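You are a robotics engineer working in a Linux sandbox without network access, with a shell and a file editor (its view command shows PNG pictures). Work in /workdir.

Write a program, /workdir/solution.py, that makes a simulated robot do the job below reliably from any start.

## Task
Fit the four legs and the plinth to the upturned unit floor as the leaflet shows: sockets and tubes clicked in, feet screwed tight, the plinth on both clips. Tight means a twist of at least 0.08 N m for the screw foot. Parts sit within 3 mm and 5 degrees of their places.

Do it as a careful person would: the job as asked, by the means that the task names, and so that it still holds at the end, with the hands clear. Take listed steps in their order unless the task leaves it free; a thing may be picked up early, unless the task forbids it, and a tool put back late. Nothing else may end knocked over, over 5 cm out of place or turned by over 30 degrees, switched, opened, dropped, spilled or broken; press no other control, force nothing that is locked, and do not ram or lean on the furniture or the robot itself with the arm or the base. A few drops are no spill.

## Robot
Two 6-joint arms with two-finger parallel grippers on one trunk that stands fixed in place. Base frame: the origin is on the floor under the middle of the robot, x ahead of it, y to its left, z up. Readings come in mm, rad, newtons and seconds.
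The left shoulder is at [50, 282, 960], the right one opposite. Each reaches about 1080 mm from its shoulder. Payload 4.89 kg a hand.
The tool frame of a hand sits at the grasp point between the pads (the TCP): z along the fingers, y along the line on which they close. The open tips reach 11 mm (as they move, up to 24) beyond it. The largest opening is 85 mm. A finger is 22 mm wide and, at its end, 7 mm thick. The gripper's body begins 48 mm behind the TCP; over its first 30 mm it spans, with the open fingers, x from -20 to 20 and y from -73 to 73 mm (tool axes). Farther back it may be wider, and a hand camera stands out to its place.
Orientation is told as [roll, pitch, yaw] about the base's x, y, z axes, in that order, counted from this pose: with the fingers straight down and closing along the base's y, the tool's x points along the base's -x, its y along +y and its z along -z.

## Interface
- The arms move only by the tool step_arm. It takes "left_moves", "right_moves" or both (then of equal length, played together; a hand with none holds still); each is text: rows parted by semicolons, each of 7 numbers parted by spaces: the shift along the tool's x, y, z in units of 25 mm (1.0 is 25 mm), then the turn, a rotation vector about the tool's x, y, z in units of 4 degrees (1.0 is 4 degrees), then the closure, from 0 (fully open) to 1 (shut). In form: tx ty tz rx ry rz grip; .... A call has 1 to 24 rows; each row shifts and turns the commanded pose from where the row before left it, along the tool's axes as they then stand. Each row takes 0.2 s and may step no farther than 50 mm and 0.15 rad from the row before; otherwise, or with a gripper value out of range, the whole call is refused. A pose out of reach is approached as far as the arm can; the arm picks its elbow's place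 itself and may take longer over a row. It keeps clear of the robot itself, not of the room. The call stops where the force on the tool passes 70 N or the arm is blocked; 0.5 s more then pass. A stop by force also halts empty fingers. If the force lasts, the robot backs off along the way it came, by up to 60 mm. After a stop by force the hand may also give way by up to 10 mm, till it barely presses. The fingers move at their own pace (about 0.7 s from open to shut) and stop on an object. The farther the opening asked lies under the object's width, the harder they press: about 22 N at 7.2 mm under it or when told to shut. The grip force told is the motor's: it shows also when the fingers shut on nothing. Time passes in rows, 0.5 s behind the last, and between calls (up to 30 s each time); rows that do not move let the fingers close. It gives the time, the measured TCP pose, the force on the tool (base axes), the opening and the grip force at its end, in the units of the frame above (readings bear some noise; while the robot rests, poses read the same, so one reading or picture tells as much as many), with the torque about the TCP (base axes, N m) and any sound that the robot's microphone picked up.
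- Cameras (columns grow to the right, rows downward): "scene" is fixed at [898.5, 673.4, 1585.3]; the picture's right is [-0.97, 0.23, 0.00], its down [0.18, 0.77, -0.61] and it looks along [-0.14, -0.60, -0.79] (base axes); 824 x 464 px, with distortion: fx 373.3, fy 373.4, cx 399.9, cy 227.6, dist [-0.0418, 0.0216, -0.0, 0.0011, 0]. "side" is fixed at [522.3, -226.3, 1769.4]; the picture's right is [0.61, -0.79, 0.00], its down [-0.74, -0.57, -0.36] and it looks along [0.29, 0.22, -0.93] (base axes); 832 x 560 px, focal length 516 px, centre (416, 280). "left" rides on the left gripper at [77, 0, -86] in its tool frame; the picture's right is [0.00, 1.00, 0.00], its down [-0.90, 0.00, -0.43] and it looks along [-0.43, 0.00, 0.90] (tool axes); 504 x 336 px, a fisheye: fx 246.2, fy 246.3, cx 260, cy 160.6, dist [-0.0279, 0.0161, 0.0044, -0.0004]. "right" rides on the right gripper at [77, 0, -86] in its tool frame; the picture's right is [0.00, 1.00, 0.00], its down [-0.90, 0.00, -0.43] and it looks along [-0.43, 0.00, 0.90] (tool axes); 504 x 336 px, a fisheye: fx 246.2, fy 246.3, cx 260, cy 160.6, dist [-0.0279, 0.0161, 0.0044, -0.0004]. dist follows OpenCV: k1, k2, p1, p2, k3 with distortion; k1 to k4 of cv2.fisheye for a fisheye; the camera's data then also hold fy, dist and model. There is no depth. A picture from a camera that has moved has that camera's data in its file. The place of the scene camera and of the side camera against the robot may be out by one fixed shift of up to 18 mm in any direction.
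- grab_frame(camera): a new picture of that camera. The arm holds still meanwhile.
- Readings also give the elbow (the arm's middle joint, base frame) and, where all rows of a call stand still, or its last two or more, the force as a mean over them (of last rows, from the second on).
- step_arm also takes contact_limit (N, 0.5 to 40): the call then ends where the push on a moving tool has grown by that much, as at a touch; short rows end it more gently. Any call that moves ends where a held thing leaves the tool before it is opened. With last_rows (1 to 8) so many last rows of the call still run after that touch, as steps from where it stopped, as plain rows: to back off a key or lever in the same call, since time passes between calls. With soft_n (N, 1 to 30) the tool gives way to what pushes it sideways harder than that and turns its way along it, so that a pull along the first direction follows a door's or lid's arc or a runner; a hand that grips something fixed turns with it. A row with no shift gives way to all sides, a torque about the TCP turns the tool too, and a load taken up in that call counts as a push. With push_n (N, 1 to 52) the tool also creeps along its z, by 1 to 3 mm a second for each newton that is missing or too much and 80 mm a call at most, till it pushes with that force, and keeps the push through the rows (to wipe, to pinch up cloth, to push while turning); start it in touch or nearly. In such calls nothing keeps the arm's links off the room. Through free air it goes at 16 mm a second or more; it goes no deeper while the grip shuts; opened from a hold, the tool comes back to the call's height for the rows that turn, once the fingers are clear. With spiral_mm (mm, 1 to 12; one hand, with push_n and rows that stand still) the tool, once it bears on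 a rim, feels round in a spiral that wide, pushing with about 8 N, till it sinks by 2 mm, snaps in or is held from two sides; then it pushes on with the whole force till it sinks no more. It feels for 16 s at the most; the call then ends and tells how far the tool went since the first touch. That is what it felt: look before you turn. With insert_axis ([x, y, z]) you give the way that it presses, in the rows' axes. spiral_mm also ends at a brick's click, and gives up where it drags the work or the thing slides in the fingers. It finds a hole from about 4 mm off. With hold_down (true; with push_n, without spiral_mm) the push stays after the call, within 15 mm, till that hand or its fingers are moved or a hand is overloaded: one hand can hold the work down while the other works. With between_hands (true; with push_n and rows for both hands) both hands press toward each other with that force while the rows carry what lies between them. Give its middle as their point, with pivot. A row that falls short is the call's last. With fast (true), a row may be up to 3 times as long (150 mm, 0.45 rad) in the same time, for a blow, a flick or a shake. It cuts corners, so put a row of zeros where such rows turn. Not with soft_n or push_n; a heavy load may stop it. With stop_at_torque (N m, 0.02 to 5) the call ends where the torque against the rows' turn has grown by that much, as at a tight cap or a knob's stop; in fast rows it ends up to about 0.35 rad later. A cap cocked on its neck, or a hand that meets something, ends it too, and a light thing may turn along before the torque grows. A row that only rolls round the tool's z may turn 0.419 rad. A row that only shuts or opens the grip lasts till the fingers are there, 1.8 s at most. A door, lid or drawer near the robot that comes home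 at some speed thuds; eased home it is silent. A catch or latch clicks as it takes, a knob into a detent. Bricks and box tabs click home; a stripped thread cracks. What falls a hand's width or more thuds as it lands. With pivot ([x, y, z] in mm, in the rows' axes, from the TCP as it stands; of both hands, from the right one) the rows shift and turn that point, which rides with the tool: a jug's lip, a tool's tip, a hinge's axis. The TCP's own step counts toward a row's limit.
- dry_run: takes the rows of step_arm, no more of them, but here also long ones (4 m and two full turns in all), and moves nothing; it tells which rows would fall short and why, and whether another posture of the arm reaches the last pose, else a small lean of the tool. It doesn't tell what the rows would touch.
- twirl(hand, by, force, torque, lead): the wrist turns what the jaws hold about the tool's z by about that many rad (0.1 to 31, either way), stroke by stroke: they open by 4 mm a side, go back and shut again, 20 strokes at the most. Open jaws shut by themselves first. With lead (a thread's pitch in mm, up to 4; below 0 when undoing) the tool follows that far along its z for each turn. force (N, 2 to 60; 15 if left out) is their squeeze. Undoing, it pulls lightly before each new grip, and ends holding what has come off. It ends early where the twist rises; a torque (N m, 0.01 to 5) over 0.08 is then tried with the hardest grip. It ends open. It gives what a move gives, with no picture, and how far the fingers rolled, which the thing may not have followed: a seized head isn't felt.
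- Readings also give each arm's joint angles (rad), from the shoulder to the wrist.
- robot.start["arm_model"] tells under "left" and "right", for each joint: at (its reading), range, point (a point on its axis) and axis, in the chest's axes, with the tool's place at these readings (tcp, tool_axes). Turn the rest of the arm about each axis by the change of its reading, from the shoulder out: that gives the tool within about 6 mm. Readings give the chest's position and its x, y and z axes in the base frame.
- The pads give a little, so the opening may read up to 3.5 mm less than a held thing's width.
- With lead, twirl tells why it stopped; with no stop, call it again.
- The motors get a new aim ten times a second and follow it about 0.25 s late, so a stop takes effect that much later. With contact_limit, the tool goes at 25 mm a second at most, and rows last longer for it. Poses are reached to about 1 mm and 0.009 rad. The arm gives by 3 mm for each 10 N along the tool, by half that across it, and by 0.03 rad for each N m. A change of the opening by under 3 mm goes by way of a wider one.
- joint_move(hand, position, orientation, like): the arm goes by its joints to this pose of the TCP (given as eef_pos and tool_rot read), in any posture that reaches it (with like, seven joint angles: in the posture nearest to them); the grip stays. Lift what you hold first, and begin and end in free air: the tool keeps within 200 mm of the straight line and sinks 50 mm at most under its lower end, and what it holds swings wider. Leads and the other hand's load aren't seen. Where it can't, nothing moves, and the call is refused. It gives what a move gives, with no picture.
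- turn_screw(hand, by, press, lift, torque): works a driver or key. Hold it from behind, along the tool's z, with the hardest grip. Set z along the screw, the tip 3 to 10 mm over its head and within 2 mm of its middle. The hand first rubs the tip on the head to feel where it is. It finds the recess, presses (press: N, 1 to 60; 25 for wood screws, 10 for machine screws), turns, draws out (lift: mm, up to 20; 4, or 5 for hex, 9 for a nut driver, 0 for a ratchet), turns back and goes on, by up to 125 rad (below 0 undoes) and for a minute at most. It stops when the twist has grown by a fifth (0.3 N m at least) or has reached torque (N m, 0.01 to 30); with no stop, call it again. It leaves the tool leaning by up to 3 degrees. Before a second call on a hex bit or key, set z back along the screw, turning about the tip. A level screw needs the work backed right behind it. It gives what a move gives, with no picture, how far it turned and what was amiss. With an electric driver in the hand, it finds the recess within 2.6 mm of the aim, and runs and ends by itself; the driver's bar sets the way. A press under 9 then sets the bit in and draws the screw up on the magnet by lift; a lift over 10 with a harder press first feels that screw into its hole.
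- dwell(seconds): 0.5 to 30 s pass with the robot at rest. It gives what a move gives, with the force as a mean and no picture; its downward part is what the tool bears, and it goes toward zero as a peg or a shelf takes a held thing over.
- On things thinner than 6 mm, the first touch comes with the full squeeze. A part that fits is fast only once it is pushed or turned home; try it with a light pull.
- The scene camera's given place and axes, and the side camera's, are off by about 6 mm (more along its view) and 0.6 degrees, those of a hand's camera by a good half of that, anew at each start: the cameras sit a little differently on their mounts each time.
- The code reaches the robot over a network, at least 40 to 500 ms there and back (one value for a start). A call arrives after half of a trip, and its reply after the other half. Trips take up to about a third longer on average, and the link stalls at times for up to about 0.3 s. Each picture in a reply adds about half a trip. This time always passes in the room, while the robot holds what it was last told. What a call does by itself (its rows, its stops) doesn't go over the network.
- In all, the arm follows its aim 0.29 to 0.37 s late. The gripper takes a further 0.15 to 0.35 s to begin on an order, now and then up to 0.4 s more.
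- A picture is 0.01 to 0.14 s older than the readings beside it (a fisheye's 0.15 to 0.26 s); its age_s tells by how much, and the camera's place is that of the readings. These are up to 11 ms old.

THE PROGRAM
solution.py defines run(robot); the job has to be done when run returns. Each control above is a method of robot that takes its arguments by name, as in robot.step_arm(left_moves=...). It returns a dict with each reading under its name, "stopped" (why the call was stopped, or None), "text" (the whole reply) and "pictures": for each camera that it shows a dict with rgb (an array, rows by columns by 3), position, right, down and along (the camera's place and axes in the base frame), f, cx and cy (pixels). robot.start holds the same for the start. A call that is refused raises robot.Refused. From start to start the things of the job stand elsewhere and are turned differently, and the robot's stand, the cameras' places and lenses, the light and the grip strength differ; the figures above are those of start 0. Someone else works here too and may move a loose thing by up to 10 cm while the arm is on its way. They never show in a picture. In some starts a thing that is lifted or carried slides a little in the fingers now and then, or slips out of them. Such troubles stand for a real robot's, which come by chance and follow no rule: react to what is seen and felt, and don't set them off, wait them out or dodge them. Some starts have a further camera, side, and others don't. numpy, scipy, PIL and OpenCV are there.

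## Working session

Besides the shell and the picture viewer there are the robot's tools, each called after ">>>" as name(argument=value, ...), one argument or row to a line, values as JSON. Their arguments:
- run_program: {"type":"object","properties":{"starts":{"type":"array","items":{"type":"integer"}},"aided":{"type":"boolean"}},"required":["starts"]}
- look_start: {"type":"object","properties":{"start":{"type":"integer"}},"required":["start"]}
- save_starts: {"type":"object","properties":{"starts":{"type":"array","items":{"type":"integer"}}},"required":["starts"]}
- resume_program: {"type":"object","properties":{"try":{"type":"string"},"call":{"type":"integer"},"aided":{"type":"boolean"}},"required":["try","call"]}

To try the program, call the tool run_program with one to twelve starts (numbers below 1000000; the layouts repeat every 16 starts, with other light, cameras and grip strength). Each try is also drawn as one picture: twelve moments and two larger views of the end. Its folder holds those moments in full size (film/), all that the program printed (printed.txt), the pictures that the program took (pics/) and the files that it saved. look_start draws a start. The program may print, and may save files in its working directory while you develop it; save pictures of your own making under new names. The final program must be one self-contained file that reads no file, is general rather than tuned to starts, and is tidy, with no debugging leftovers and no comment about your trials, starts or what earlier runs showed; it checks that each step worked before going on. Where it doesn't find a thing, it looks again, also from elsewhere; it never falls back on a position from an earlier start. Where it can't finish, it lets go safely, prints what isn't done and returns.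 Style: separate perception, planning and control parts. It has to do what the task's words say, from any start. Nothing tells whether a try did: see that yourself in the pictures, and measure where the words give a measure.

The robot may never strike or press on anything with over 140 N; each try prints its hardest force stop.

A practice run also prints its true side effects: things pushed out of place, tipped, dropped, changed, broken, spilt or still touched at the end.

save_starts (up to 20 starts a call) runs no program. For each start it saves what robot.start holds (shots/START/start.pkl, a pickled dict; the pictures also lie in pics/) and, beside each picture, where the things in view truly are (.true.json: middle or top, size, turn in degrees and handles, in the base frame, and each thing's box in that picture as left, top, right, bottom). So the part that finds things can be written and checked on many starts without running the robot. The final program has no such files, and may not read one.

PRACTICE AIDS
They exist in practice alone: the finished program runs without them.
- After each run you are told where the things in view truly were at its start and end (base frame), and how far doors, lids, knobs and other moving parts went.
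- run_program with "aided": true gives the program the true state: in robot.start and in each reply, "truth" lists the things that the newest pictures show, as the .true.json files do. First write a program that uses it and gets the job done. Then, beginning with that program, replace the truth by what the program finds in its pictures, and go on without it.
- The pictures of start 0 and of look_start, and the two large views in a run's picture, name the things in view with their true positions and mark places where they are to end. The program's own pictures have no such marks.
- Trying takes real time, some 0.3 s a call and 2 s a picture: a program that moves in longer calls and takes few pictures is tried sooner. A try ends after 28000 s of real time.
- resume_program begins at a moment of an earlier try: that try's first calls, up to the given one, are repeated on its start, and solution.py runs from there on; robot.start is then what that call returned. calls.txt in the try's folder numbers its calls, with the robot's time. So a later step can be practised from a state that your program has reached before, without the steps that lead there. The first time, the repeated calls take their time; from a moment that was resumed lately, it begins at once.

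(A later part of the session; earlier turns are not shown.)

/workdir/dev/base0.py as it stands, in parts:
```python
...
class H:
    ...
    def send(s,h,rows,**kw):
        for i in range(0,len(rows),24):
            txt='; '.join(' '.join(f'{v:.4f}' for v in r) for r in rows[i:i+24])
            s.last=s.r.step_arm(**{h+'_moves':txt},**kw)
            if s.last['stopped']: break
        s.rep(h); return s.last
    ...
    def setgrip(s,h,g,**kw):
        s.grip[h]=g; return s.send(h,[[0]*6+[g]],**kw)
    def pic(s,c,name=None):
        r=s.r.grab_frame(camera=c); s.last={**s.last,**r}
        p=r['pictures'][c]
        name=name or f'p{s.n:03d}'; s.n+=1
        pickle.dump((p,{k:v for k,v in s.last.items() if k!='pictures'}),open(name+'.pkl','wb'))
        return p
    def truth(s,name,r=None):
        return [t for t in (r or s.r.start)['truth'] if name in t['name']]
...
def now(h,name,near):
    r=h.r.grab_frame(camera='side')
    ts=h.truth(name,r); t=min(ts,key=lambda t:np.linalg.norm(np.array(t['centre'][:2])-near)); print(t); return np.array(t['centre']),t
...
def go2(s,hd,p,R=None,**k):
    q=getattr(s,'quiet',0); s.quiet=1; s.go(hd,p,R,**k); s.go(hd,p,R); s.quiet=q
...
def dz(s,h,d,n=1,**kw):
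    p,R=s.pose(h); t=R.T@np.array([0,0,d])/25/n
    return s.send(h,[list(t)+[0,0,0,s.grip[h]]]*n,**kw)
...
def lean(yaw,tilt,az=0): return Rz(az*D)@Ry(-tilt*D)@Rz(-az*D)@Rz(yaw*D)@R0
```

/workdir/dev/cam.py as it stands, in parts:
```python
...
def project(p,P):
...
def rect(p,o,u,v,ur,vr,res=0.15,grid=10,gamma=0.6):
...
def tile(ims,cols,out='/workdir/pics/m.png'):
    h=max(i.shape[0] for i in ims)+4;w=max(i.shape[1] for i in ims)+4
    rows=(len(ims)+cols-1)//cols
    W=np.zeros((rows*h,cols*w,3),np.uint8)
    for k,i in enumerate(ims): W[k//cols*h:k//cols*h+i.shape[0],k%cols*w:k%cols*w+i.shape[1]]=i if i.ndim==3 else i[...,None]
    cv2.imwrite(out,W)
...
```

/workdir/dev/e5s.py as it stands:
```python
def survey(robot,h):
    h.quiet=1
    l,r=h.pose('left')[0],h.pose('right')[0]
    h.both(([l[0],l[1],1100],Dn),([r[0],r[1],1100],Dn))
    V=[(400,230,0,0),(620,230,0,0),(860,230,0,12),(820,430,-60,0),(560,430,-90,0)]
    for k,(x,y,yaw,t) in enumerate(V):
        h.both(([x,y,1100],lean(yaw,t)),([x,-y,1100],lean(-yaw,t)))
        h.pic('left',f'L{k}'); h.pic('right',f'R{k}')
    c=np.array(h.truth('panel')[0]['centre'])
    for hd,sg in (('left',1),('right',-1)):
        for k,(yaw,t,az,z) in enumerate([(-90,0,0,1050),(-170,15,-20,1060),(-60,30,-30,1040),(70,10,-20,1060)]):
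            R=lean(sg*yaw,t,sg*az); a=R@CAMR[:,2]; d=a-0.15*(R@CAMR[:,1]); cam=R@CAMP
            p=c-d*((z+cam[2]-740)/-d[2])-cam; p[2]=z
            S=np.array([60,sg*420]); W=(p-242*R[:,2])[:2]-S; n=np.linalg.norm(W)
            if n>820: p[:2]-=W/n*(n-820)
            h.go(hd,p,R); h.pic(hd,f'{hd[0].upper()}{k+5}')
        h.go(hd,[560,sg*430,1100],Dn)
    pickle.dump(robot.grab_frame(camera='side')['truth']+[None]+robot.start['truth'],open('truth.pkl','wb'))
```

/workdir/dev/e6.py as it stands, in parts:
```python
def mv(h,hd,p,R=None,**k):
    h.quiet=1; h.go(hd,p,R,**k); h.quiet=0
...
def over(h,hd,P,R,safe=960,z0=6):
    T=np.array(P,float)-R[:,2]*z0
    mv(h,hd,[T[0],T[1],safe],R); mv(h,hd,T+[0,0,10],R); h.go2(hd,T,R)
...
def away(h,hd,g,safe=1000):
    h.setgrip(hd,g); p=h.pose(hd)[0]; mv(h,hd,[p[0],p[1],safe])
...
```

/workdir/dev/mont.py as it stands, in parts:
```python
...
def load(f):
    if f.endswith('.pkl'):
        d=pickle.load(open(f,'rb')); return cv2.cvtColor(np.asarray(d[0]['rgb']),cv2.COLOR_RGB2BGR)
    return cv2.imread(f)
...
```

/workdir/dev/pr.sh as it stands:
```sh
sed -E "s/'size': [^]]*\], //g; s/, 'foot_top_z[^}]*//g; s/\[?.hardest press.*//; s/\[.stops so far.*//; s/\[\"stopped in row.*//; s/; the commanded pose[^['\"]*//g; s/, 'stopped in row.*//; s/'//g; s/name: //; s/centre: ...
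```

```bash
cd /workdir; cat dev/mont.py; python -c "
import pickle,sys
sys.path.insert(0,'dev')
from cam import *
ims=[]
for n in ['L0','L1','L2','L3','L4','L5']:
    p,r=pickle.load(open(f'runs/007_start0/{n}.pkl','rb')); ims.append(p['rgb'][...,::-1])
print({k:(v if k!='rgb' else v.shape) for k,v in p.items()})
tile(ims,3)
"
```

```text
import sys,pickle,numpy as np,cv2
def load(f):
    if f.endswith('.pkl'):
        d=pickle.load(open(f,'rb')); return cv2.cvtColor(np.asarray(d[0]['rgb']),cv2.COLOR_RGB2BGR)
    return cv2.imread(f)
def mont(files,out,cols=2,scale=1.7,gamma=0.7,crop=None):
    ims=[]
    for f in files:
        im=load(f)
        if crop: im=im[crop[1]:crop[3],crop[0]:crop[2]]
        im=(255*(im/255.)**gamma).astype(np.uint8)
        im=cv2.resize(im,None,fx=scale,fy=scale,interpolation=cv2.INTER_CUBIC)
        cv2.putText(im,f.split('/')[-1],(5,18),0,0.6,(0,255,255),2); ims.append(im)
    h=max(i.shape[0] for i in ims);w=max(i.shape[1] for i in ims)
    rows=(len(ims)+cols-1)//cols
    W=np.zeros((rows*h,cols*w,3),np.uint8)
    for k,i in enumerate(ims): W[k//cols*h:k//cols*h+i.shape[0],k%cols*w:k%cols*w+i.shape[1]]=i
    cv2.imwrite(out,W)
if __name__=='__main__':
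    a=sys.argv[1:]; kw={}
    while '=' in a[0]:
        k,v=a.pop(0).split('='); kw[k]=eval(v)
    mont(a,'/workdir/pics/m.png',**kw)
{'position': array([ 827.2,  205.8, 1136.5]), 'right': array([ 1.    , -0.0054, -0.0021]), 'down': array([-0.004 , -0.9049,  0.4256]), 'along': array([-0.0042, -0.4256, -0.9049]), 'f': 246.2, 'cx': 260.0, 'cy': 160.6, 'fy': 246.3, 'dist': array([-0.0279,  0.0161,  0.0044, -0.0004]), 'model': 'fisheye', 'age_s': 0.218, 'rgb': (336, 504, 3)}
```

View /workdir/pics/m.png

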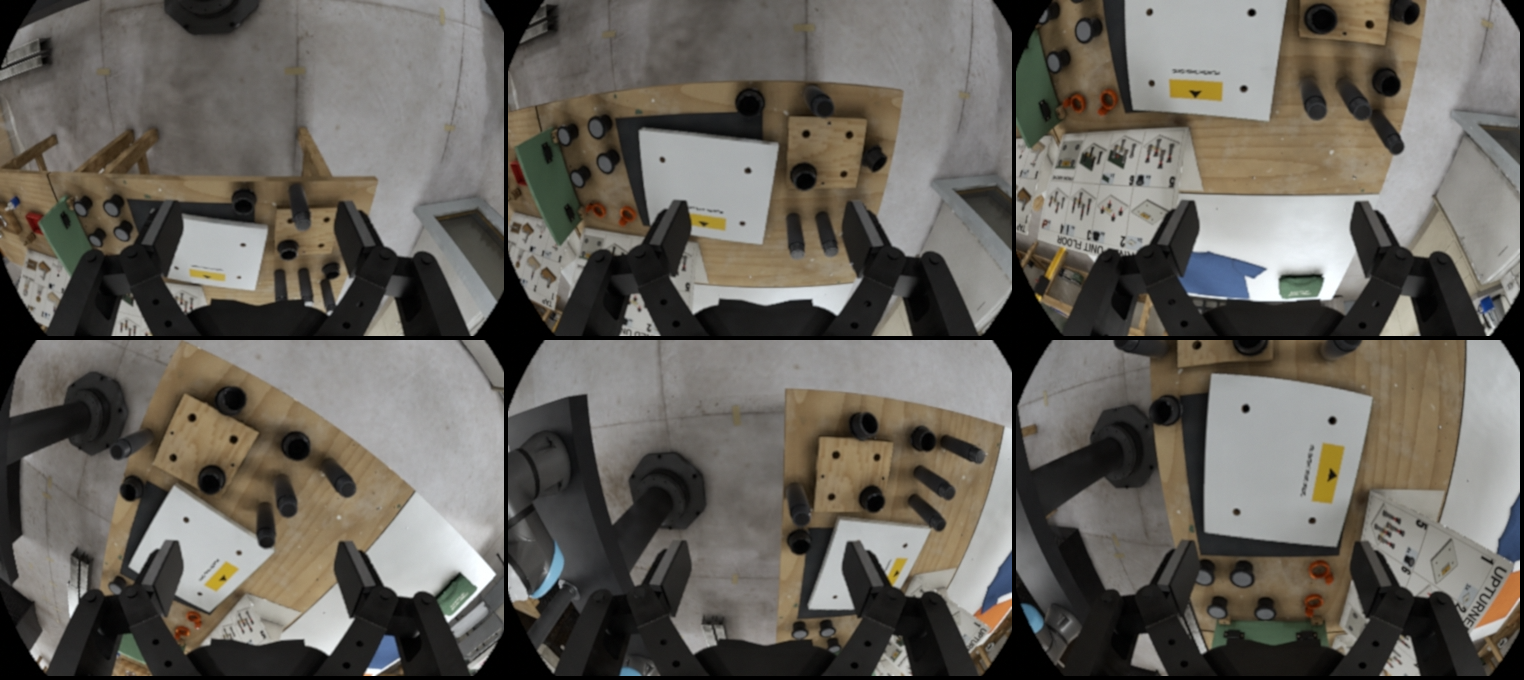

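```bash
cd /workdir; grep -n "" runs/008_start1/calls.txt | sed -n '62,84p' | cut -c1-110; python -c "
import pickle,sys
sys.path.insert(0,'dev')
from cam import *
p,r=pickle.load(open('runs/002_start1/clip.pkl','rb'))
ts=[t for t in r['truth'] if 'clip' in t['name']]; print(ts, p['position'])
ims=[]
for t in ts:
    c=t['centre']; ims.append(rect(p,[c[0],c[1],734],[1,0,0],[0,1,0],(-45,45),(-45,45),res=0.25))
p,r=pickle.load(open('runs/002_start1/plinth.pkl','rb'))
ims.append(cv2.resize(p['rgb'][...,::-1],None,fx=1.4,fy=1.4)); print(p['position'])
tile(ims[:2],2,'/workdir/pics/a.png'); tile([cv2.imread('/workdir/pics/a.png'),ims[2]],2)
"
```

```text
62:62 88.7 s grab_frame
63:63 92.7 s step_arm
64:64 94.0 s step_arm
65:65 95.5 s step_arm
66:66 95.6 s grab_frame
67:67 98.5 s step_arm
68:68 102.0 s step_arm
69:69 102.0 s grab_frame
70:70 103.9 s step_arm
71:71 105.5 s step_arm
72:72 107.0 s step_arm
73:73 108.1 s step_arm
74:74 109.0 s step_arm
75:75 110.9 s step_arm
76:76 112.6 s step_arm
77:77 115.5 s step_arm
78:78 118.7 s step_arm
79:79 119.6 s step_arm
80:80 120.5 s step_arm
81:81 121.5 s step_arm
82:82 121.5 s grab_frame
83:83 122.7 s step_arm
84:84 123.8 s step_arm
[{'name': 'plinth clip', 'centre': [832.0, -206.0, 735.0], 'size': [46.0, 60.0, 30.0], 'yaw': 97.0, 'tilt': 0, 'foot_top_z': [720.0, 750.0]}, {'name': 'plinth clip', 'centre': [824.0, -318.0, 735.0], 'size': [46.0, 60.0, 30.0], 'yaw': -77.0, 'tilt': 0, 'foot_top_z': [720.0, 750.0]}] [ 712.3 -221.3  884.4]
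[ 710.6 -183.8  917.4]
```

View /workdir/pics/m.png

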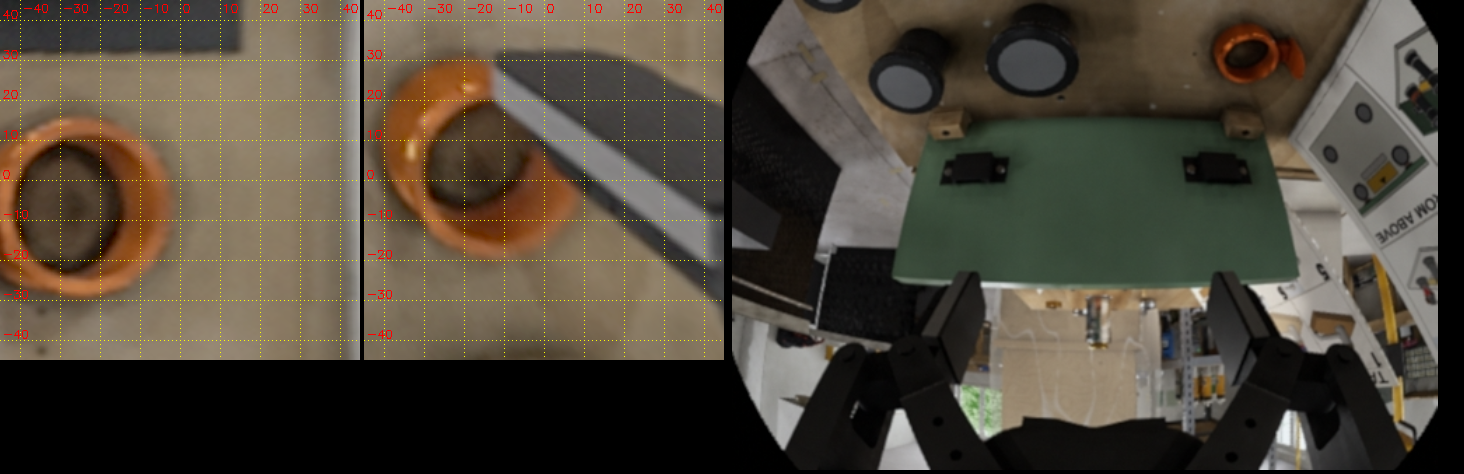

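```bash
cd /workdir; cat > dev/e7.py <<'EOF'
def st(h,name):
    r=h.r.grab_frame(camera='side'); ts=h.truth(name,r)
    print('  ',name,[(t['centre'],t['yaw'],t['tilt']) for t in ts]); return ts
def clipgrab(h,near,yawoff,tilt,z0,zc):
    mv(h,'right',[near[0],near[1],900]); mv(h,'right',[near[0],near[1],800],g=0.2); h.quiet=1; h.send('right',[[0]*6+[0.2]]*8)
    c,t=now(h,'clip',near); a=t['yaw']*D; c=c-7*np.array([-np.sin(a),np.cos(a),0]); y=t['yaw']+yawoff
    R=lean(y,tilt,y); T=np.array([c[0],c[1],zc])-R[:,2]*z0
    mv(h,'right',T+[0,0,50],R); h.go2('right',T,R); h.setgrip('right',1); mv(h,'right',[T[0],T[1],930])
def screw(h,hd,P,turns):
    mv(h,hd,[P[0],P[1],960],lean(170,0)); 
def run(robot):
    h=H(robot); h.grip['left']=0.3
    clipgrab(h,[787,-220],-90,0,6,736.5)
    st(h,'clip')
    mv(h,'right',[782,0,930],lean(90,0))
    over(h,'right',[782,95,893],lean(179.9,0),930); h.pic('right','clip_v')
    for i in range(6): h.dz('right',-6,n=2,contact_limit=6)
    h.dz('right',-26,n=6,contact_limit=6); st(h,'clip'); away(h,'right',0.25,930); st(h,'clip')
    mv(h,'right',[782,0,930],lean(90,0)); mv(h,'right',[782,-200,930],Dn)
    clipgrab(h,[824,-318],90,0,6,736.5); st(h,'clip')
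    over(h,'right',[782,-95+2,893],lean(0,0),930)
    for i in range(6): h.dz('right',-6,n=2,contact_limit=6)
    h.dz('right',-26,n=6,contact_limit=6); st(h,'clip'); away(h,'right',0.25,930); st(h,'clip')
    st(h,'foot')
EOF
cat dev/base0.py dev/e5s.py > solution.py; sed -n '1,/^def expA/p' dev/e6.py | head -n -1 > dev/e6lib.py; cat dev/e6lib.py dev/e7.py >> solution.py
```

```text
(no output)
```

>>> resume_program(
  try="008_start1",
  call=68,
  aided=true,
)

```text
start 1: the program ran to its end; ended at 176 s after 55 calls; force stops 1, the hardest at 72 N; side effects: none; picture: runs/009_start1/film.png
truly, at the start (base frame, mm): unit floor panel middle [710.0, 0.0, 731.0], turned -90.0 degrees; plinth clip middle [787.0, -220.0, 735.0], turned 97.0 degrees; plinth clip middle [824.0, -318.0, 735.0], turned -77.0 degrees; sage plinth middle [710.0, -401.0, 796.0], turned -180.0 degrees; leg socket middle [575.0, 467.0, 741.0], turned 62.0 degrees; leg socket middle [588.0, 191.0, 742.0], turned -80.0 degrees; leg socket middle [685.0, 345.0, 747.0], turned -90.0 degrees; leg socket middle [595.0, 345.0, 747.0], turned 103.0 degrees; leg tube middle [910.0, 163.0, 782.0], turned 146.0 degrees; leg tube middle [883.0, 286.0, 782.0], turned -169.0 degrees; leg tube middle [797.0, 406.0, 782.0], turned -43.0 degrees; leg tube middle [947.0, 350.0, 782.0], turned 115.0 degrees; screw foot middle [572.0, -221.0, 741.0], turned 37.0 degrees; screw foot middle [584.0, -316.0, 741.0], turned -138.0 degrees; screw foot middle [701.0, -217.0, 741.0], turned -114.0 degrees; screw foot middle [673.0, -311.0, 741.0], turned -104.0 degrees
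truly, at the end (base frame, mm): unit floor panel middle [710.0, 0.0, 731.0], turned -90.0 degrees; plinth clip middle [774.0, 231.0, 750.0], turned -12.0 degrees; plinth clip middle [696.0, 189.0, 729.0], turned -130.0 degrees; sage plinth middle [710.0, -401.0, 796.0], turned -180.0 degrees; leg socket middle [575.0, 467.0, 741.0], turned 62.0 degrees; leg socket middle [588.0, 191.0, 742.0], turned -80.0 degrees; leg socket middle [766.0, 193.0, 756.0], turned -12.0 degrees; leg socket middle [686.0, -34.0, 768.0], turned 6.0 degrees; leg tube middle [910.0, 163.0, 782.0], turned 146.0 degrees; leg tube middle [778.0, 250.0, 756.0], turned 166.0 degrees; leg tube middle [683.0, 25.0, 762.0], turned -177.0 degrees; leg tube middle [947.0, 350.0, 782.0], turned 115.0 degrees; screw foot middle [572.0, -221.0, 741.0], turned 37.0 degrees; screw foot middle [584.0, -316.0, 741.0], turned -138.0 degrees; screw foot middle [701.0, -217.0, 741.0], turned -114.0 degrees; screw foot middle [673.0, -311.0, 741.0], turned -104.0 degrees
.2  ['stops so far: 1, the hardest at 72 N'] {'stops so far': '1, the hardest at 72 N'}
t163 r [781.3, -93.6, 899.1] [0.002, 0.0, 0.003] F [-0.6, 0.1, 0.3] M [-0.06, 0.02, 0.01] w 0.1 gf 20.8  ['stops so far: 1, the hardest at 72 N'] {'stops so far': '1, the hardest at 72 N'}
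t164 r [781.1, -93.6, 898.3] [0.002, 0.0, 0.003] F [0.1, -0.2, 0.5] M [-0.03, 0.02, 0.02] w 0.1 gf 21.1  ['stops so far: 1, the hardest at 72 N'] {'stops so far': '1, the hardest at 72 N'}
t165 r [782.0, -94.6, 892.2] [0.002, 0.002, 0.003] F [-0.4, 0.3, 0.4] M [-0.03, 0.0, 0.02] w 0.1 gf 21.3  ['stops so far: 1, the hardest at 72 N'] {'stops so far': '1, the hardest at 72 N'}
t166 r [781.7, -94.5, 886.5] [0.002, 0.0, 0.003] F [-0.6, -0.5, 0.7] M [-0.01, 0.01, 0.01] w 0.1 gf 20.7  ['stops so far: 1, the hardest at 72 N'] {'stops so far': '1, the hardest at 72 N'}
t168 r [781.9, -94.3, 879.7] [0.002, 0.0, 0.003] F [0.3, -0.3, 0.5] M [-0.01, 0.02, -0.03] w 0.1 gf 20.9  ['stops so far: 1, the hardest at 72 N'] {'stops so far': '1, the hardest at 72 N'}
t169 r [781.0, -94.9, 873.8] [0.002, 0.0, 0.003] F [-0.5, 0.8, -0.3] M [0.01, 0.0, 0.0] w 0.1 gf 21.4  ['stops so far: 1, the hardest at 72 N'] {'stops so far': '1, the hardest at 72 N'}
t170 r [781.3, -94.8, 867.9] [0.002, 0.0, 0.003] F [0.7, -0.3, 0.5] M [-0.01, 0.01, 0.02] w 0.1 gf 21.0  ['stops so far: 1, the hardest at 72 N'] {'stops so far': '1, the hardest at 72 N'}
t171 r [781.6, -94.3, 861.8] [0.002, 0.002, 0.003] F [-0.1, -0.3, 1.1] M [-0.03, 0.0, 0.02] w 0.1 gf 21.7  ['stops so far: 1, the hardest at 72 N'] {'stops so far': '1, the hardest at 72 N'}
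t173 r [782.2, -95.2, 836.6] [0.002, 0.0, 0.003] F [-0.1, -0.2, 1.5] M [0.04, -0.02, 0.04] w 0.1 gf 20.9  ['stops so far: 1, the hardest at 72 N'] {'stops so far': '1, the hardest at 72 N'}
   clip [([774.0, 231.0, 750.0], -12.0, 90), ([696.0, 189.0, 729.0], -130.0, 159)]
t174 r [782.1, -95.0, 836.6] [-0.005, -0.004, -0.002] F [-0.8, 0.9, -0.5] M [0.01, 0.0, 0.01] w 63.8 gf 0.0  ['stops so far: 1, the hardest at 72 N'] {'stops so far': '1, the hardest at 72 N'}
t176 r [781.7, -96.6, 930.3] [-0.005, -0.005, -0.002] F [-0.1, 0.6, -0.5] M [0.0, 0.03, 0.02] w 63.8 gf 0.0  ['stops so far: 1, the hardest at 72 N'] {'stops so far': '1, the hardest at 72 N'}
   clip [([774.0, 231.0, 750.0], -12.0, 90), ([696.0, 189.0, 729.0], -130.0, 159)]
   foot [([572.0, -221.0, 741.0], 37.0, 0), ([584.0, -316.0, 741.0], -138.0, 0), ([701.0, -217.0, 741.0], -114.0, 0), ([673.0, -311.0, 741.0], -104.0, 0)]
```

```bash
cd /workdir; sh dev/pr.sh runs/009_start1/printed.txt 150 | head -26
```

```text
{plinth clip,[771,-275,735],yaw: 103,tilt: 0}
t114 r [777.8,-272.8,742] [0.004,0.001,0.228] F [-0.4,-1.6,8.1] M [-0.23,-0.09,0] w 45.8    
   clip [([768,-274,918],104,1),([805,-284,896],-116,131)]
t125 r [782.2,95.2,892] [0,-0.002,3.14] F [-0.5,-0.4,-0.1] M [0,0.01,0.02] w 45.8    
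t126 r [782.8,94.3,885.8] [0.002,-0.002,3.14] F [-0.1,0.5,0.2] M [-0.01,-0.02,-0.01] w 45.8    
t127 r [782.4,94.9,880] [0,-0.002,3.14] F [-0.4,0.7,0.9] M [0.01,0.03,0.01] w 45.8    
t129 r [782.6,94.9,874.4] [0.002,-0.002,3.14] F [-0.1,-0.5,0.6] M [-0.02,-0.01,-0.01] w 45.8    
t130 r [782.1,94.9,868.6] [0,-0.002,3.14] F [-1.1,0.2,0.7] M [0.02,0.02,-0.02] w 45.8    
t131 r [781.9,95.3,866.9] [0.002,-0.004,3.14] F [-3.3,-0.6,-0.2] M [-0.03,0.05,0.02] w 45.8  the force on the tool changed by as much as was askeds li
t133 r [782.3,95.8,841] [0.002,-0.004,3.14] F [-3.8,-0.5,0.7] M [-0.03,0.03,0.03] w 45.8    
   clip [([792,96,834],-90,2),([717,186,728],-143,166)]
t134 r [782.6,95.6,840.8] [0.002,-0.004,3.14] F [-0.4,0.2,-0.2] M [0,0,0] w 63.6    
   clip [([790,95,785],-94,1),([717,186,728],-143,166)]
{plinth clip,[790,95,785],yaw: -94,tilt: 1}
t151 r [785.1,98.2,796.2] [0.009,0.002,-0.068] F [1.2,-0.1,8] M [0.32,0.01,0] w 71.3   [heard: pop,pop] {heard: pop,pop}
t153 r [788.6,106.7,780.3] [0.119,-0.014,-0.064] F [0.8,0.7,1.4] M [-0.01,0.03,-0.01] w 70.4  the force on the tool passed its limit at 72 N (the read
t155 r [785,95.7,755.4] [0.002,-0.012,-0.071] F [3.8,1.5,20.4] M [0.37,0.12,0.02] w 70.4   
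t158 r [785.1,100.6,764] [0.005,-0.017,-0.072] F [2.8,12.4,32.5] M [0.34,0.28,-0.09] w 0.1   
t159 r [784.2,92.6,767.7] [-0.021,0.005,-0.074] F [1.2,0,-4.9] M [-0.02,0.14,0] w 0.1  the held thing left the tool
   clip [([774,231,750],-12,90),([696,189,729],-130,159)]
t161 r [779.8,-92.4,930.6] [0.007,-0.007,0.004] F [-0.6,1.1,0.4] M [0.06,0.01,0.02] w 0.1   
t162 r [783,-92.2,909.5] [0.002,0,-0.005] F [0.5,-0.6,0.2] M [0,0.01,0] w 0.1   
t163 r [781.3,-93.6,899.1] [0.002,0,0.003] F [-0.6,0.1,0.3] M [-0.06,0.02,0.01] w 0.1   
t164 r [781.1,-93.6,898.3] [0.002,0,0.003] F [0.1,-0.2,0.5] M [-0.03,0.02,0.02] w 0.1   
t165 r [782,-94.6,892.2] [0.002,0.002,0.003] F [-0.4,0.3,0.4] M [-0.03,0,0.02] w 0.1   
t166 r [781.7,-94.5,886.5] [0.002,0,0.003] F [-0.6,-0.5,0.7] M [-0.01,0.01,0.01] w 0.1   
```

View /workdir/runs/009_start1/film.png

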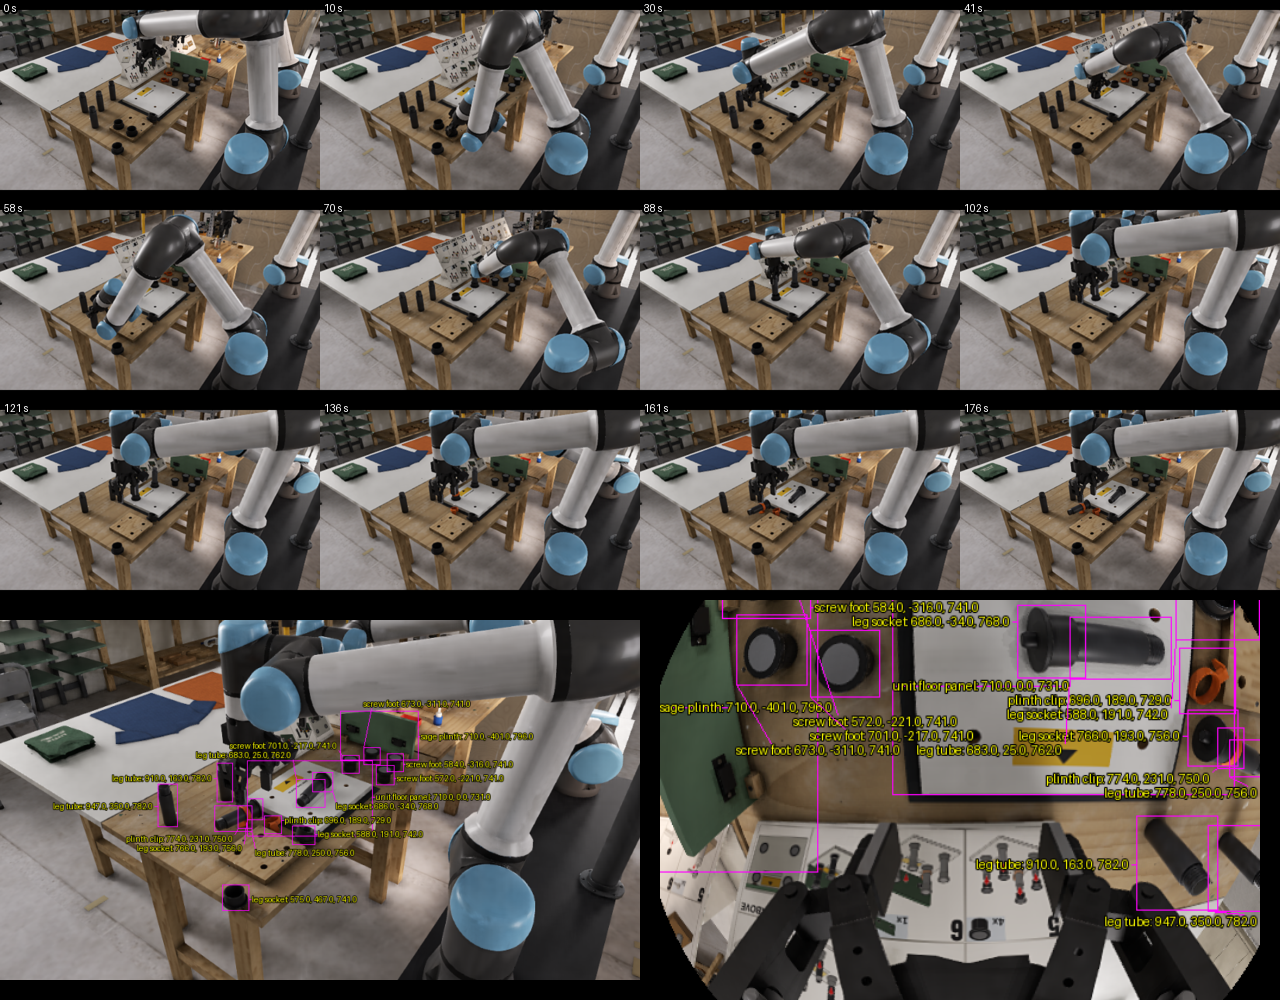

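```bash
cd /workdir; python -c "
import pickle,numpy as np
for s in (0,1003):
    d=pickle.load(open(f'shots/{s}/start.pkl','rb'))
    print([k for k in d]) if s==0 else 0
    print(d['chest position'],d['chest axes'])
    for h in ('left','right'):
        m=d['arm_model'][h]
        if s==0 or h=='left': print(h,m)
import glob,json
for s in list(range(16))+[1000,1001,1002,1005]:
    d=pickle.load(open(f'shots/{s}/start.pkl','rb'))
    print(s,d['chest position'],np.round(d['chest axes'][0],3),[int(x) for x in d['left_eef_pos']],[int(x) for x in d['right_eef_pos']],d['left_tool_rot'],d['pictures']['left']['f'])
" | cut -c1-1100
```

```text
['stopped', 'text', 't', 'left_eef_pos', 'left_tool_rot', 'left_wrist_force', 'left_moment', 'left_width', 'left_grip_force', 'left_joint angles', 'left_elbow', 'right_eef_pos', 'right_tool_rot', 'right_wrist_force', 'right_moment', 'right_width', 'right_grip_force', 'right_joint angles', 'right_elbow', 'chest position', 'chest axes', 'pictures', 'arm_model']
[-0.1, 0.2, 960.0] [[1.0, 0.0, 0.0], [0.0, 1.0, 0.0], [0.0, 0.0, 1.0]]
left {'at': [0.0754, 0.10856, 0.0, 1.80432, 1.91306, 1.57045, 0.07557], 'range': [[-2.96706, 2.96706], [-1.65806, 1.95477], [0.0, 0.0], [0.03491, 2.86234], [-1.15192, 4.76475], [-2.96706, 2.96706], [-3.05433, 3.05433]], 'point': [[60.0, 420.0, 0.0], [49.6, 282.4, 0.0], [49.6, 282.4, 0.0], [105.4, 409.5, 422.5], [473.6, 381.7, 291.0], [464.1, 255.1, 291.0], [563.8, 247.5, 191.1]], 'axis': [[0.0, 0.0, -1.0], [0.0753, 0.9972, 0.0], [0.0, 0.0, 0.0], [0.0753, 0.9972, 0.0], [-0.0753, -0.9972, 0.0], [0.9972, -0.0753, 0.0003], [-0.0003, 0.0003, 1.0]], 'slides': [False, False, False, False, False, False, False], 'tcp': [563.9, 247.5, 49.0], 'tool_axes': [[-1.0, -0.0002, -0.0003], [-0.0002, 1.0, -0.0003], [0.0003, -0.0003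, -1.0]]}
right {'at': [0.01117, 0.09844, 0.0, 1.85162, 1.94988, 1.5708, 0.01117], 'range': [[-2.96706, 2.96706], [-1.65806, 1.95477], [0.0, 0.0], [0.03491, 2.86234], [-1.15192, 4.76475], [-2.96706, 2.96706], [-3.05433, 3.05433]], 'point': [[60.0, -420.0, 0.0], [58.5, -282.0, 0.0], [58.5, -282.0, 0.0], [101.7, -412.5, 422.9], [465.8, -408.5, 277.9], [464.4, -281.5, 277.9], [564.4, -280.4, 177.9]], 'axis': [[0.0, 0.0, 1.0], [-0.0111, 0.9999, 0.0], [0.0, 0.0, 0.0], [-0.0111, 0.9999, 0.0], [0.0111, -0.9999, 0.0], [-0.9999, -0.0111, 0.0001], [-0.0001, -0.0001, -1.0]], 'slides': [False, False, False, False, False, False, False], 'tcp': [564.4, -280.4, 35.8], 'tool_axes': [[-1.0, 0.0001, 0.0001], [0.0001, 1.0, -0.0001], [-0.0001, -0.0001, -1.0]]}
[0.1, 0.1, 960.0] [[1.0, 0.0, 0.0], [0.0, 1.0, 0.0], [0.0, 0.0, 1.0]]
left {'at': [-0.00942, 0.41905, 0.0, 1.45979, 1.87902, 1.57045, -0.00942], 'range': [[-2.96706, 2.96706], [-1.65806, 1.95477], [0.0, 0.0], [0.03491, 2.86234], [-1.15192, 4.76475], [-2.96706, 2.96706], [-3.05433, 3.05433]], 'point': [[60.0, 420.0, 0.0], [61.3, 282.0, 0.0], [61.3, 282.0, 0.0], [233.0, 414.6, 388.2], [606.5, 418.2, 269.3], [607.7, 291.2, 269.3], [707.8, 292.1, 169.3]], 'axis': [[0.0, 0.0, -1.0], [-0.0095, 1.0, 0.0], [0.0, 0.0, 0.0], [-0.0095, 1.0, 0.0], [0.0095, -1.0, 0.0], [1.0, 0.0095, 0.0002], [-0.0002, 0.0003, 1.0]], 'slides': [False, False, False, False, False, False, False], 'tcp': [707.8, 292.0, 27.3], 'tool_axes': [[-1.0, 0.0, -0.0002], [0.0, 1.0, -0.0003], [0.0002, -0.0003, -1.0]]}
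0 [-0.1, 0.2, 960.0] [1. 0. 0.] [563, 247, 1009] [564, -280, 995] [0.0, 0.0, 0.0] 246.2
1 [0.1, -0.0, 959.9] [1. 0. 0.] [621, 174, 1023] [729, -288, 986] [0.0, 0.0, 0.0] 246.2
2 [0.1, 0.1, 959.9] [1. 0. 0.] [576, 268, 1000] [552, -235, 1009] [0.0, 0.0, 0.0] 246.2
3 [0.0, 0.2, 960.1] [1. 0. 0.] [520, 207, 1055] [649, -331, 982] [0.0, 0.0, 0.0] 246.2
4 [0.0, 0.0, 959.9] [1. 0. 0.] [662, 354, 1019] [546, -122, 1019] [0.0, 0.0, 0.0] 246.2
5 [-0.0, -0.1, 960.1] [1. 0. 0.] [541, 146, 1017] [669, -411, 1000] [0.0, 0.0, 0.0] 246.2
6 [-0.1, 0.0, 959.8] [1. 0. 0.] [671, 232, 1060] [537, -304, 1014] [0.0, 0.0, 0.0] 246.2
7 [-0.1, -0.1, 960.1] [1. 0. 0.] [579, 282, 968] [688, -356, 1023] [0.0, 0.0, 0.0] 246.2
8 [0.3, 0.0, 960.0] [1. 0. 0.] [567, 230, 964] [602, -386, 1036] [0.0, 0.0, 0.0] 246.2
9 [-0.0, -0.1, 959.8] [1. 0. 0.] [550, 254, 1037] [673, -333, 1040] [0.0, 0.0, 0.002] 246.2
10 [0.2, 0.0, 959.8] [1. 0. 0.] [644, 214, 1021] [606, -244, 975] [0.0, 0.0, 0.0] 246.2
11 [0.1, -0.0, 960.0] [1. 0. 0.] [534, 168, 1044] [730, -321, 988] [0.0, 0.0, 0.0] 246.2
12 [-0.1, -0.0, 960.1] [1. 0. 0.] [574, 240, 1057] [568, -212, 982] [0.0, 0.0, 0.0] 246.2
13 [-0.0, 0.0, 959.9] [1. 0. 0.] [589, 294, 1048] [541, -144, 1007] [0.0, 0.0, 0.0] 246.2
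14 [-0.2, 0.1, 960.1] [1. 0. 0.] [533, 173, 1071] [499, -327, 988] [0.0, 0.0, 0.0] 246.2
15 [-0.0, -0.1, 960.1] [1. 0. 0.] [545, 127, 1009] [553, -260, 990] [0.0, 0.0, 0.0] 246.2
1000 [0.0, -0.1, 960.1] [1. 0. 0.] [697, 262, 1016] [658, -325, 1069] [0.0, 0.0, 0.0] 246.2
1001 [0.0, -0.1, 960.0] [1. 0. 0.] [541, 146, 1069] [707, -388, 979] [0.0, 0.0, 0.0] 246.2
1002 [0.0, -0.0, 960.1] [1. 0. 0.] [666, 317, 997] [612, -322, 984] [0.0, 0.0, 0.0] 246.2
1005 [0.0, 0.1, 960.0] [1. 0. 0.] [585, 297, 983] [532, -175, 1052] [0.0, 0.0, 0.0] 246.2
```

```bash
cd /workdir; python -c "
import pickle,sys
sys.path.insert(0,'dev')
from cam import *
ims=[]
for s in list(range(1,16))+[1001]:
    d=pickle.load(open(f'shots/{s}/start.pkl','rb')); ims.append(cv2.resize(d['pictures']['left']['rgb'][:230,40:470,::-1],None,fx=.8,fy=.8,interpolation=cv2.INTER_AREA))
tile(ims,4)
"
```

```text
(no output)
```

View /workdir/pics/m.png

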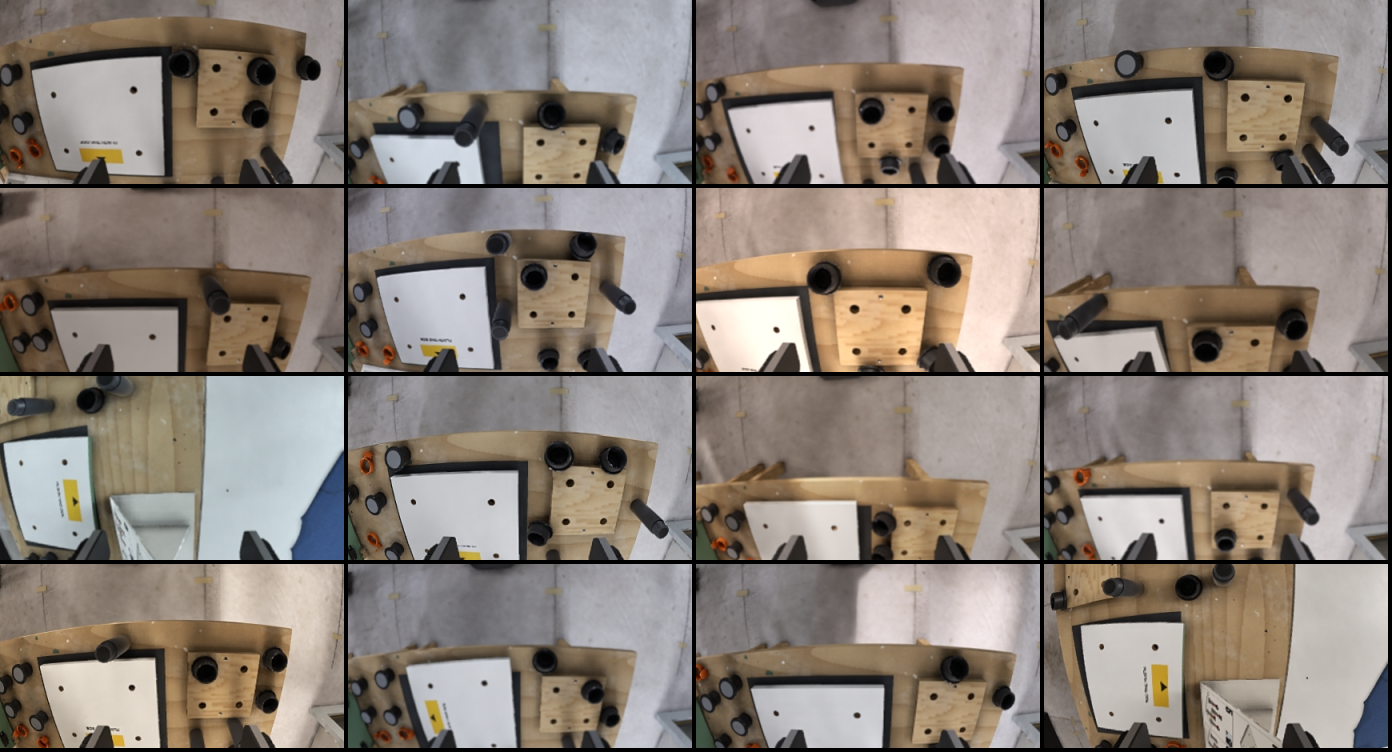

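```bash
cd /workdir; cat > dev/stat.py <<'EOF'
import pickle,sys
sys.path.insert(0,'dev')
from cam import *
def px(p,P):
    u=project(p,np.array(P,float)); x,y=int(round(u[0])),int(round(u[1]))
    if not(20<x<484 and 2<y<195): return None
    return np.median(p['rgb'][y-1:y+2,x-1:x+2].reshape(-1,3),0).astype(int).tolist()
for s in (0,2,9,14):
    T=pickle.load(open(f'runs/007_start{s}/truth.pkl','rb')); T=[t for t in T if t]
    g=lambda n:[np.array(t['centre']) for t in T if n in t['name']]
    c=g('panel')[0]; print('start',s)
    for h in 'LR':
        ps=[pickle.load(open(f'runs/007_start{s}/{h}{k}.pkl','rb'))[0] for k in range(9)]
        print(h,'white',[ (px(p,c+[0,0,9]) or [0,0])[1] for p in ps],[px(p,c+[0,0,9]) for p in ps if px(p,c+[0,0,9])][0])
        if s in(0,9):
          for n,dz in (('tube',20),('socket',5),('foot',21),('plinth',30)):
            v=[px(p,q+[0,0,dz]) for p in ps for q in g(n)[:4]]; v=np.array([x for x in v if x])
            if len(v): print('   ',n,np.percentile(v,[10,50,90],axis=0).astype(int).tolist())
EOF
mv dev/stat.py dev/pxstat.py; python dev/pxstat.py
```

```text
start 0
L white [0, 169, 178, 0, 0, 168, 170, 173, 172] [166, 169, 170]
    tube [[23, 24, 25], [32, 32, 32], [39, 38, 40]]
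    socket [[2, 2, 2], [3, 3, 3], [12, 13, 13]]
    foot [[78, 79, 80], [82, 84, 85], [90, 92, 93]]
    plinth [[57, 26, 4], [82, 63, 43], [102, 84, 63]]
R white [0, 212, 205, 0, 0, 210, 199, 206, 195] [212, 212, 209]
    tube [[35, 34, 34], [35, 34, 34], [38, 37, 38]]
    socket [[2, 2, 2], [6, 6, 6], [26, 25, 23]]
    foot [[91, 92, 92], [102, 103, 103], [107, 106, 107]]
    plinth [[76, 38, 11], [101, 61, 31], [122, 91, 65]]
start 2
L white [0, 215, 237, 0, 0, 232, 231, 215, 225] [207, 215, 226]
R white [0, 198, 194, 0, 0, 204, 202, 199, 190] [197, 198, 201]
start 9
L white [0, 196, 0, 0, 0, 197, 195, 202, 182] [184, 196, 202]
    tube [[44, 48, 52], [47, 52, 57], [52, 57, 62]]
    socket [[2, 3, 3], [5, 6, 7], [47, 50, 56]]
    foot [[84, 93, 101], [92, 101, 109], [102, 112, 122]]
    plinth [[45, 26, 9], [67, 74, 58], [111, 102, 84]]
R white [0, 227, 0, 238, 0, 198, 204, 216, 207] [242, 227, 220]
    tube [[48, 45, 47], [59, 56, 57], [68, 64, 66]]
    socket [[4, 4, 4], [12, 10, 10], [73, 69, 68]]
    foot [[113, 109, 110], [119, 113, 116], [127, 122, 123]]
    plinth [[76, 53, 27], [115, 93, 70], [139, 110, 81]]
start 14
L white [0, 198, 0, 0, 0, 181, 179, 206, 192] [194, 198, 204]
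R white [0, 179, 0, 0, 0, 175, 199, 180, 169] [177, 179, 185]
```

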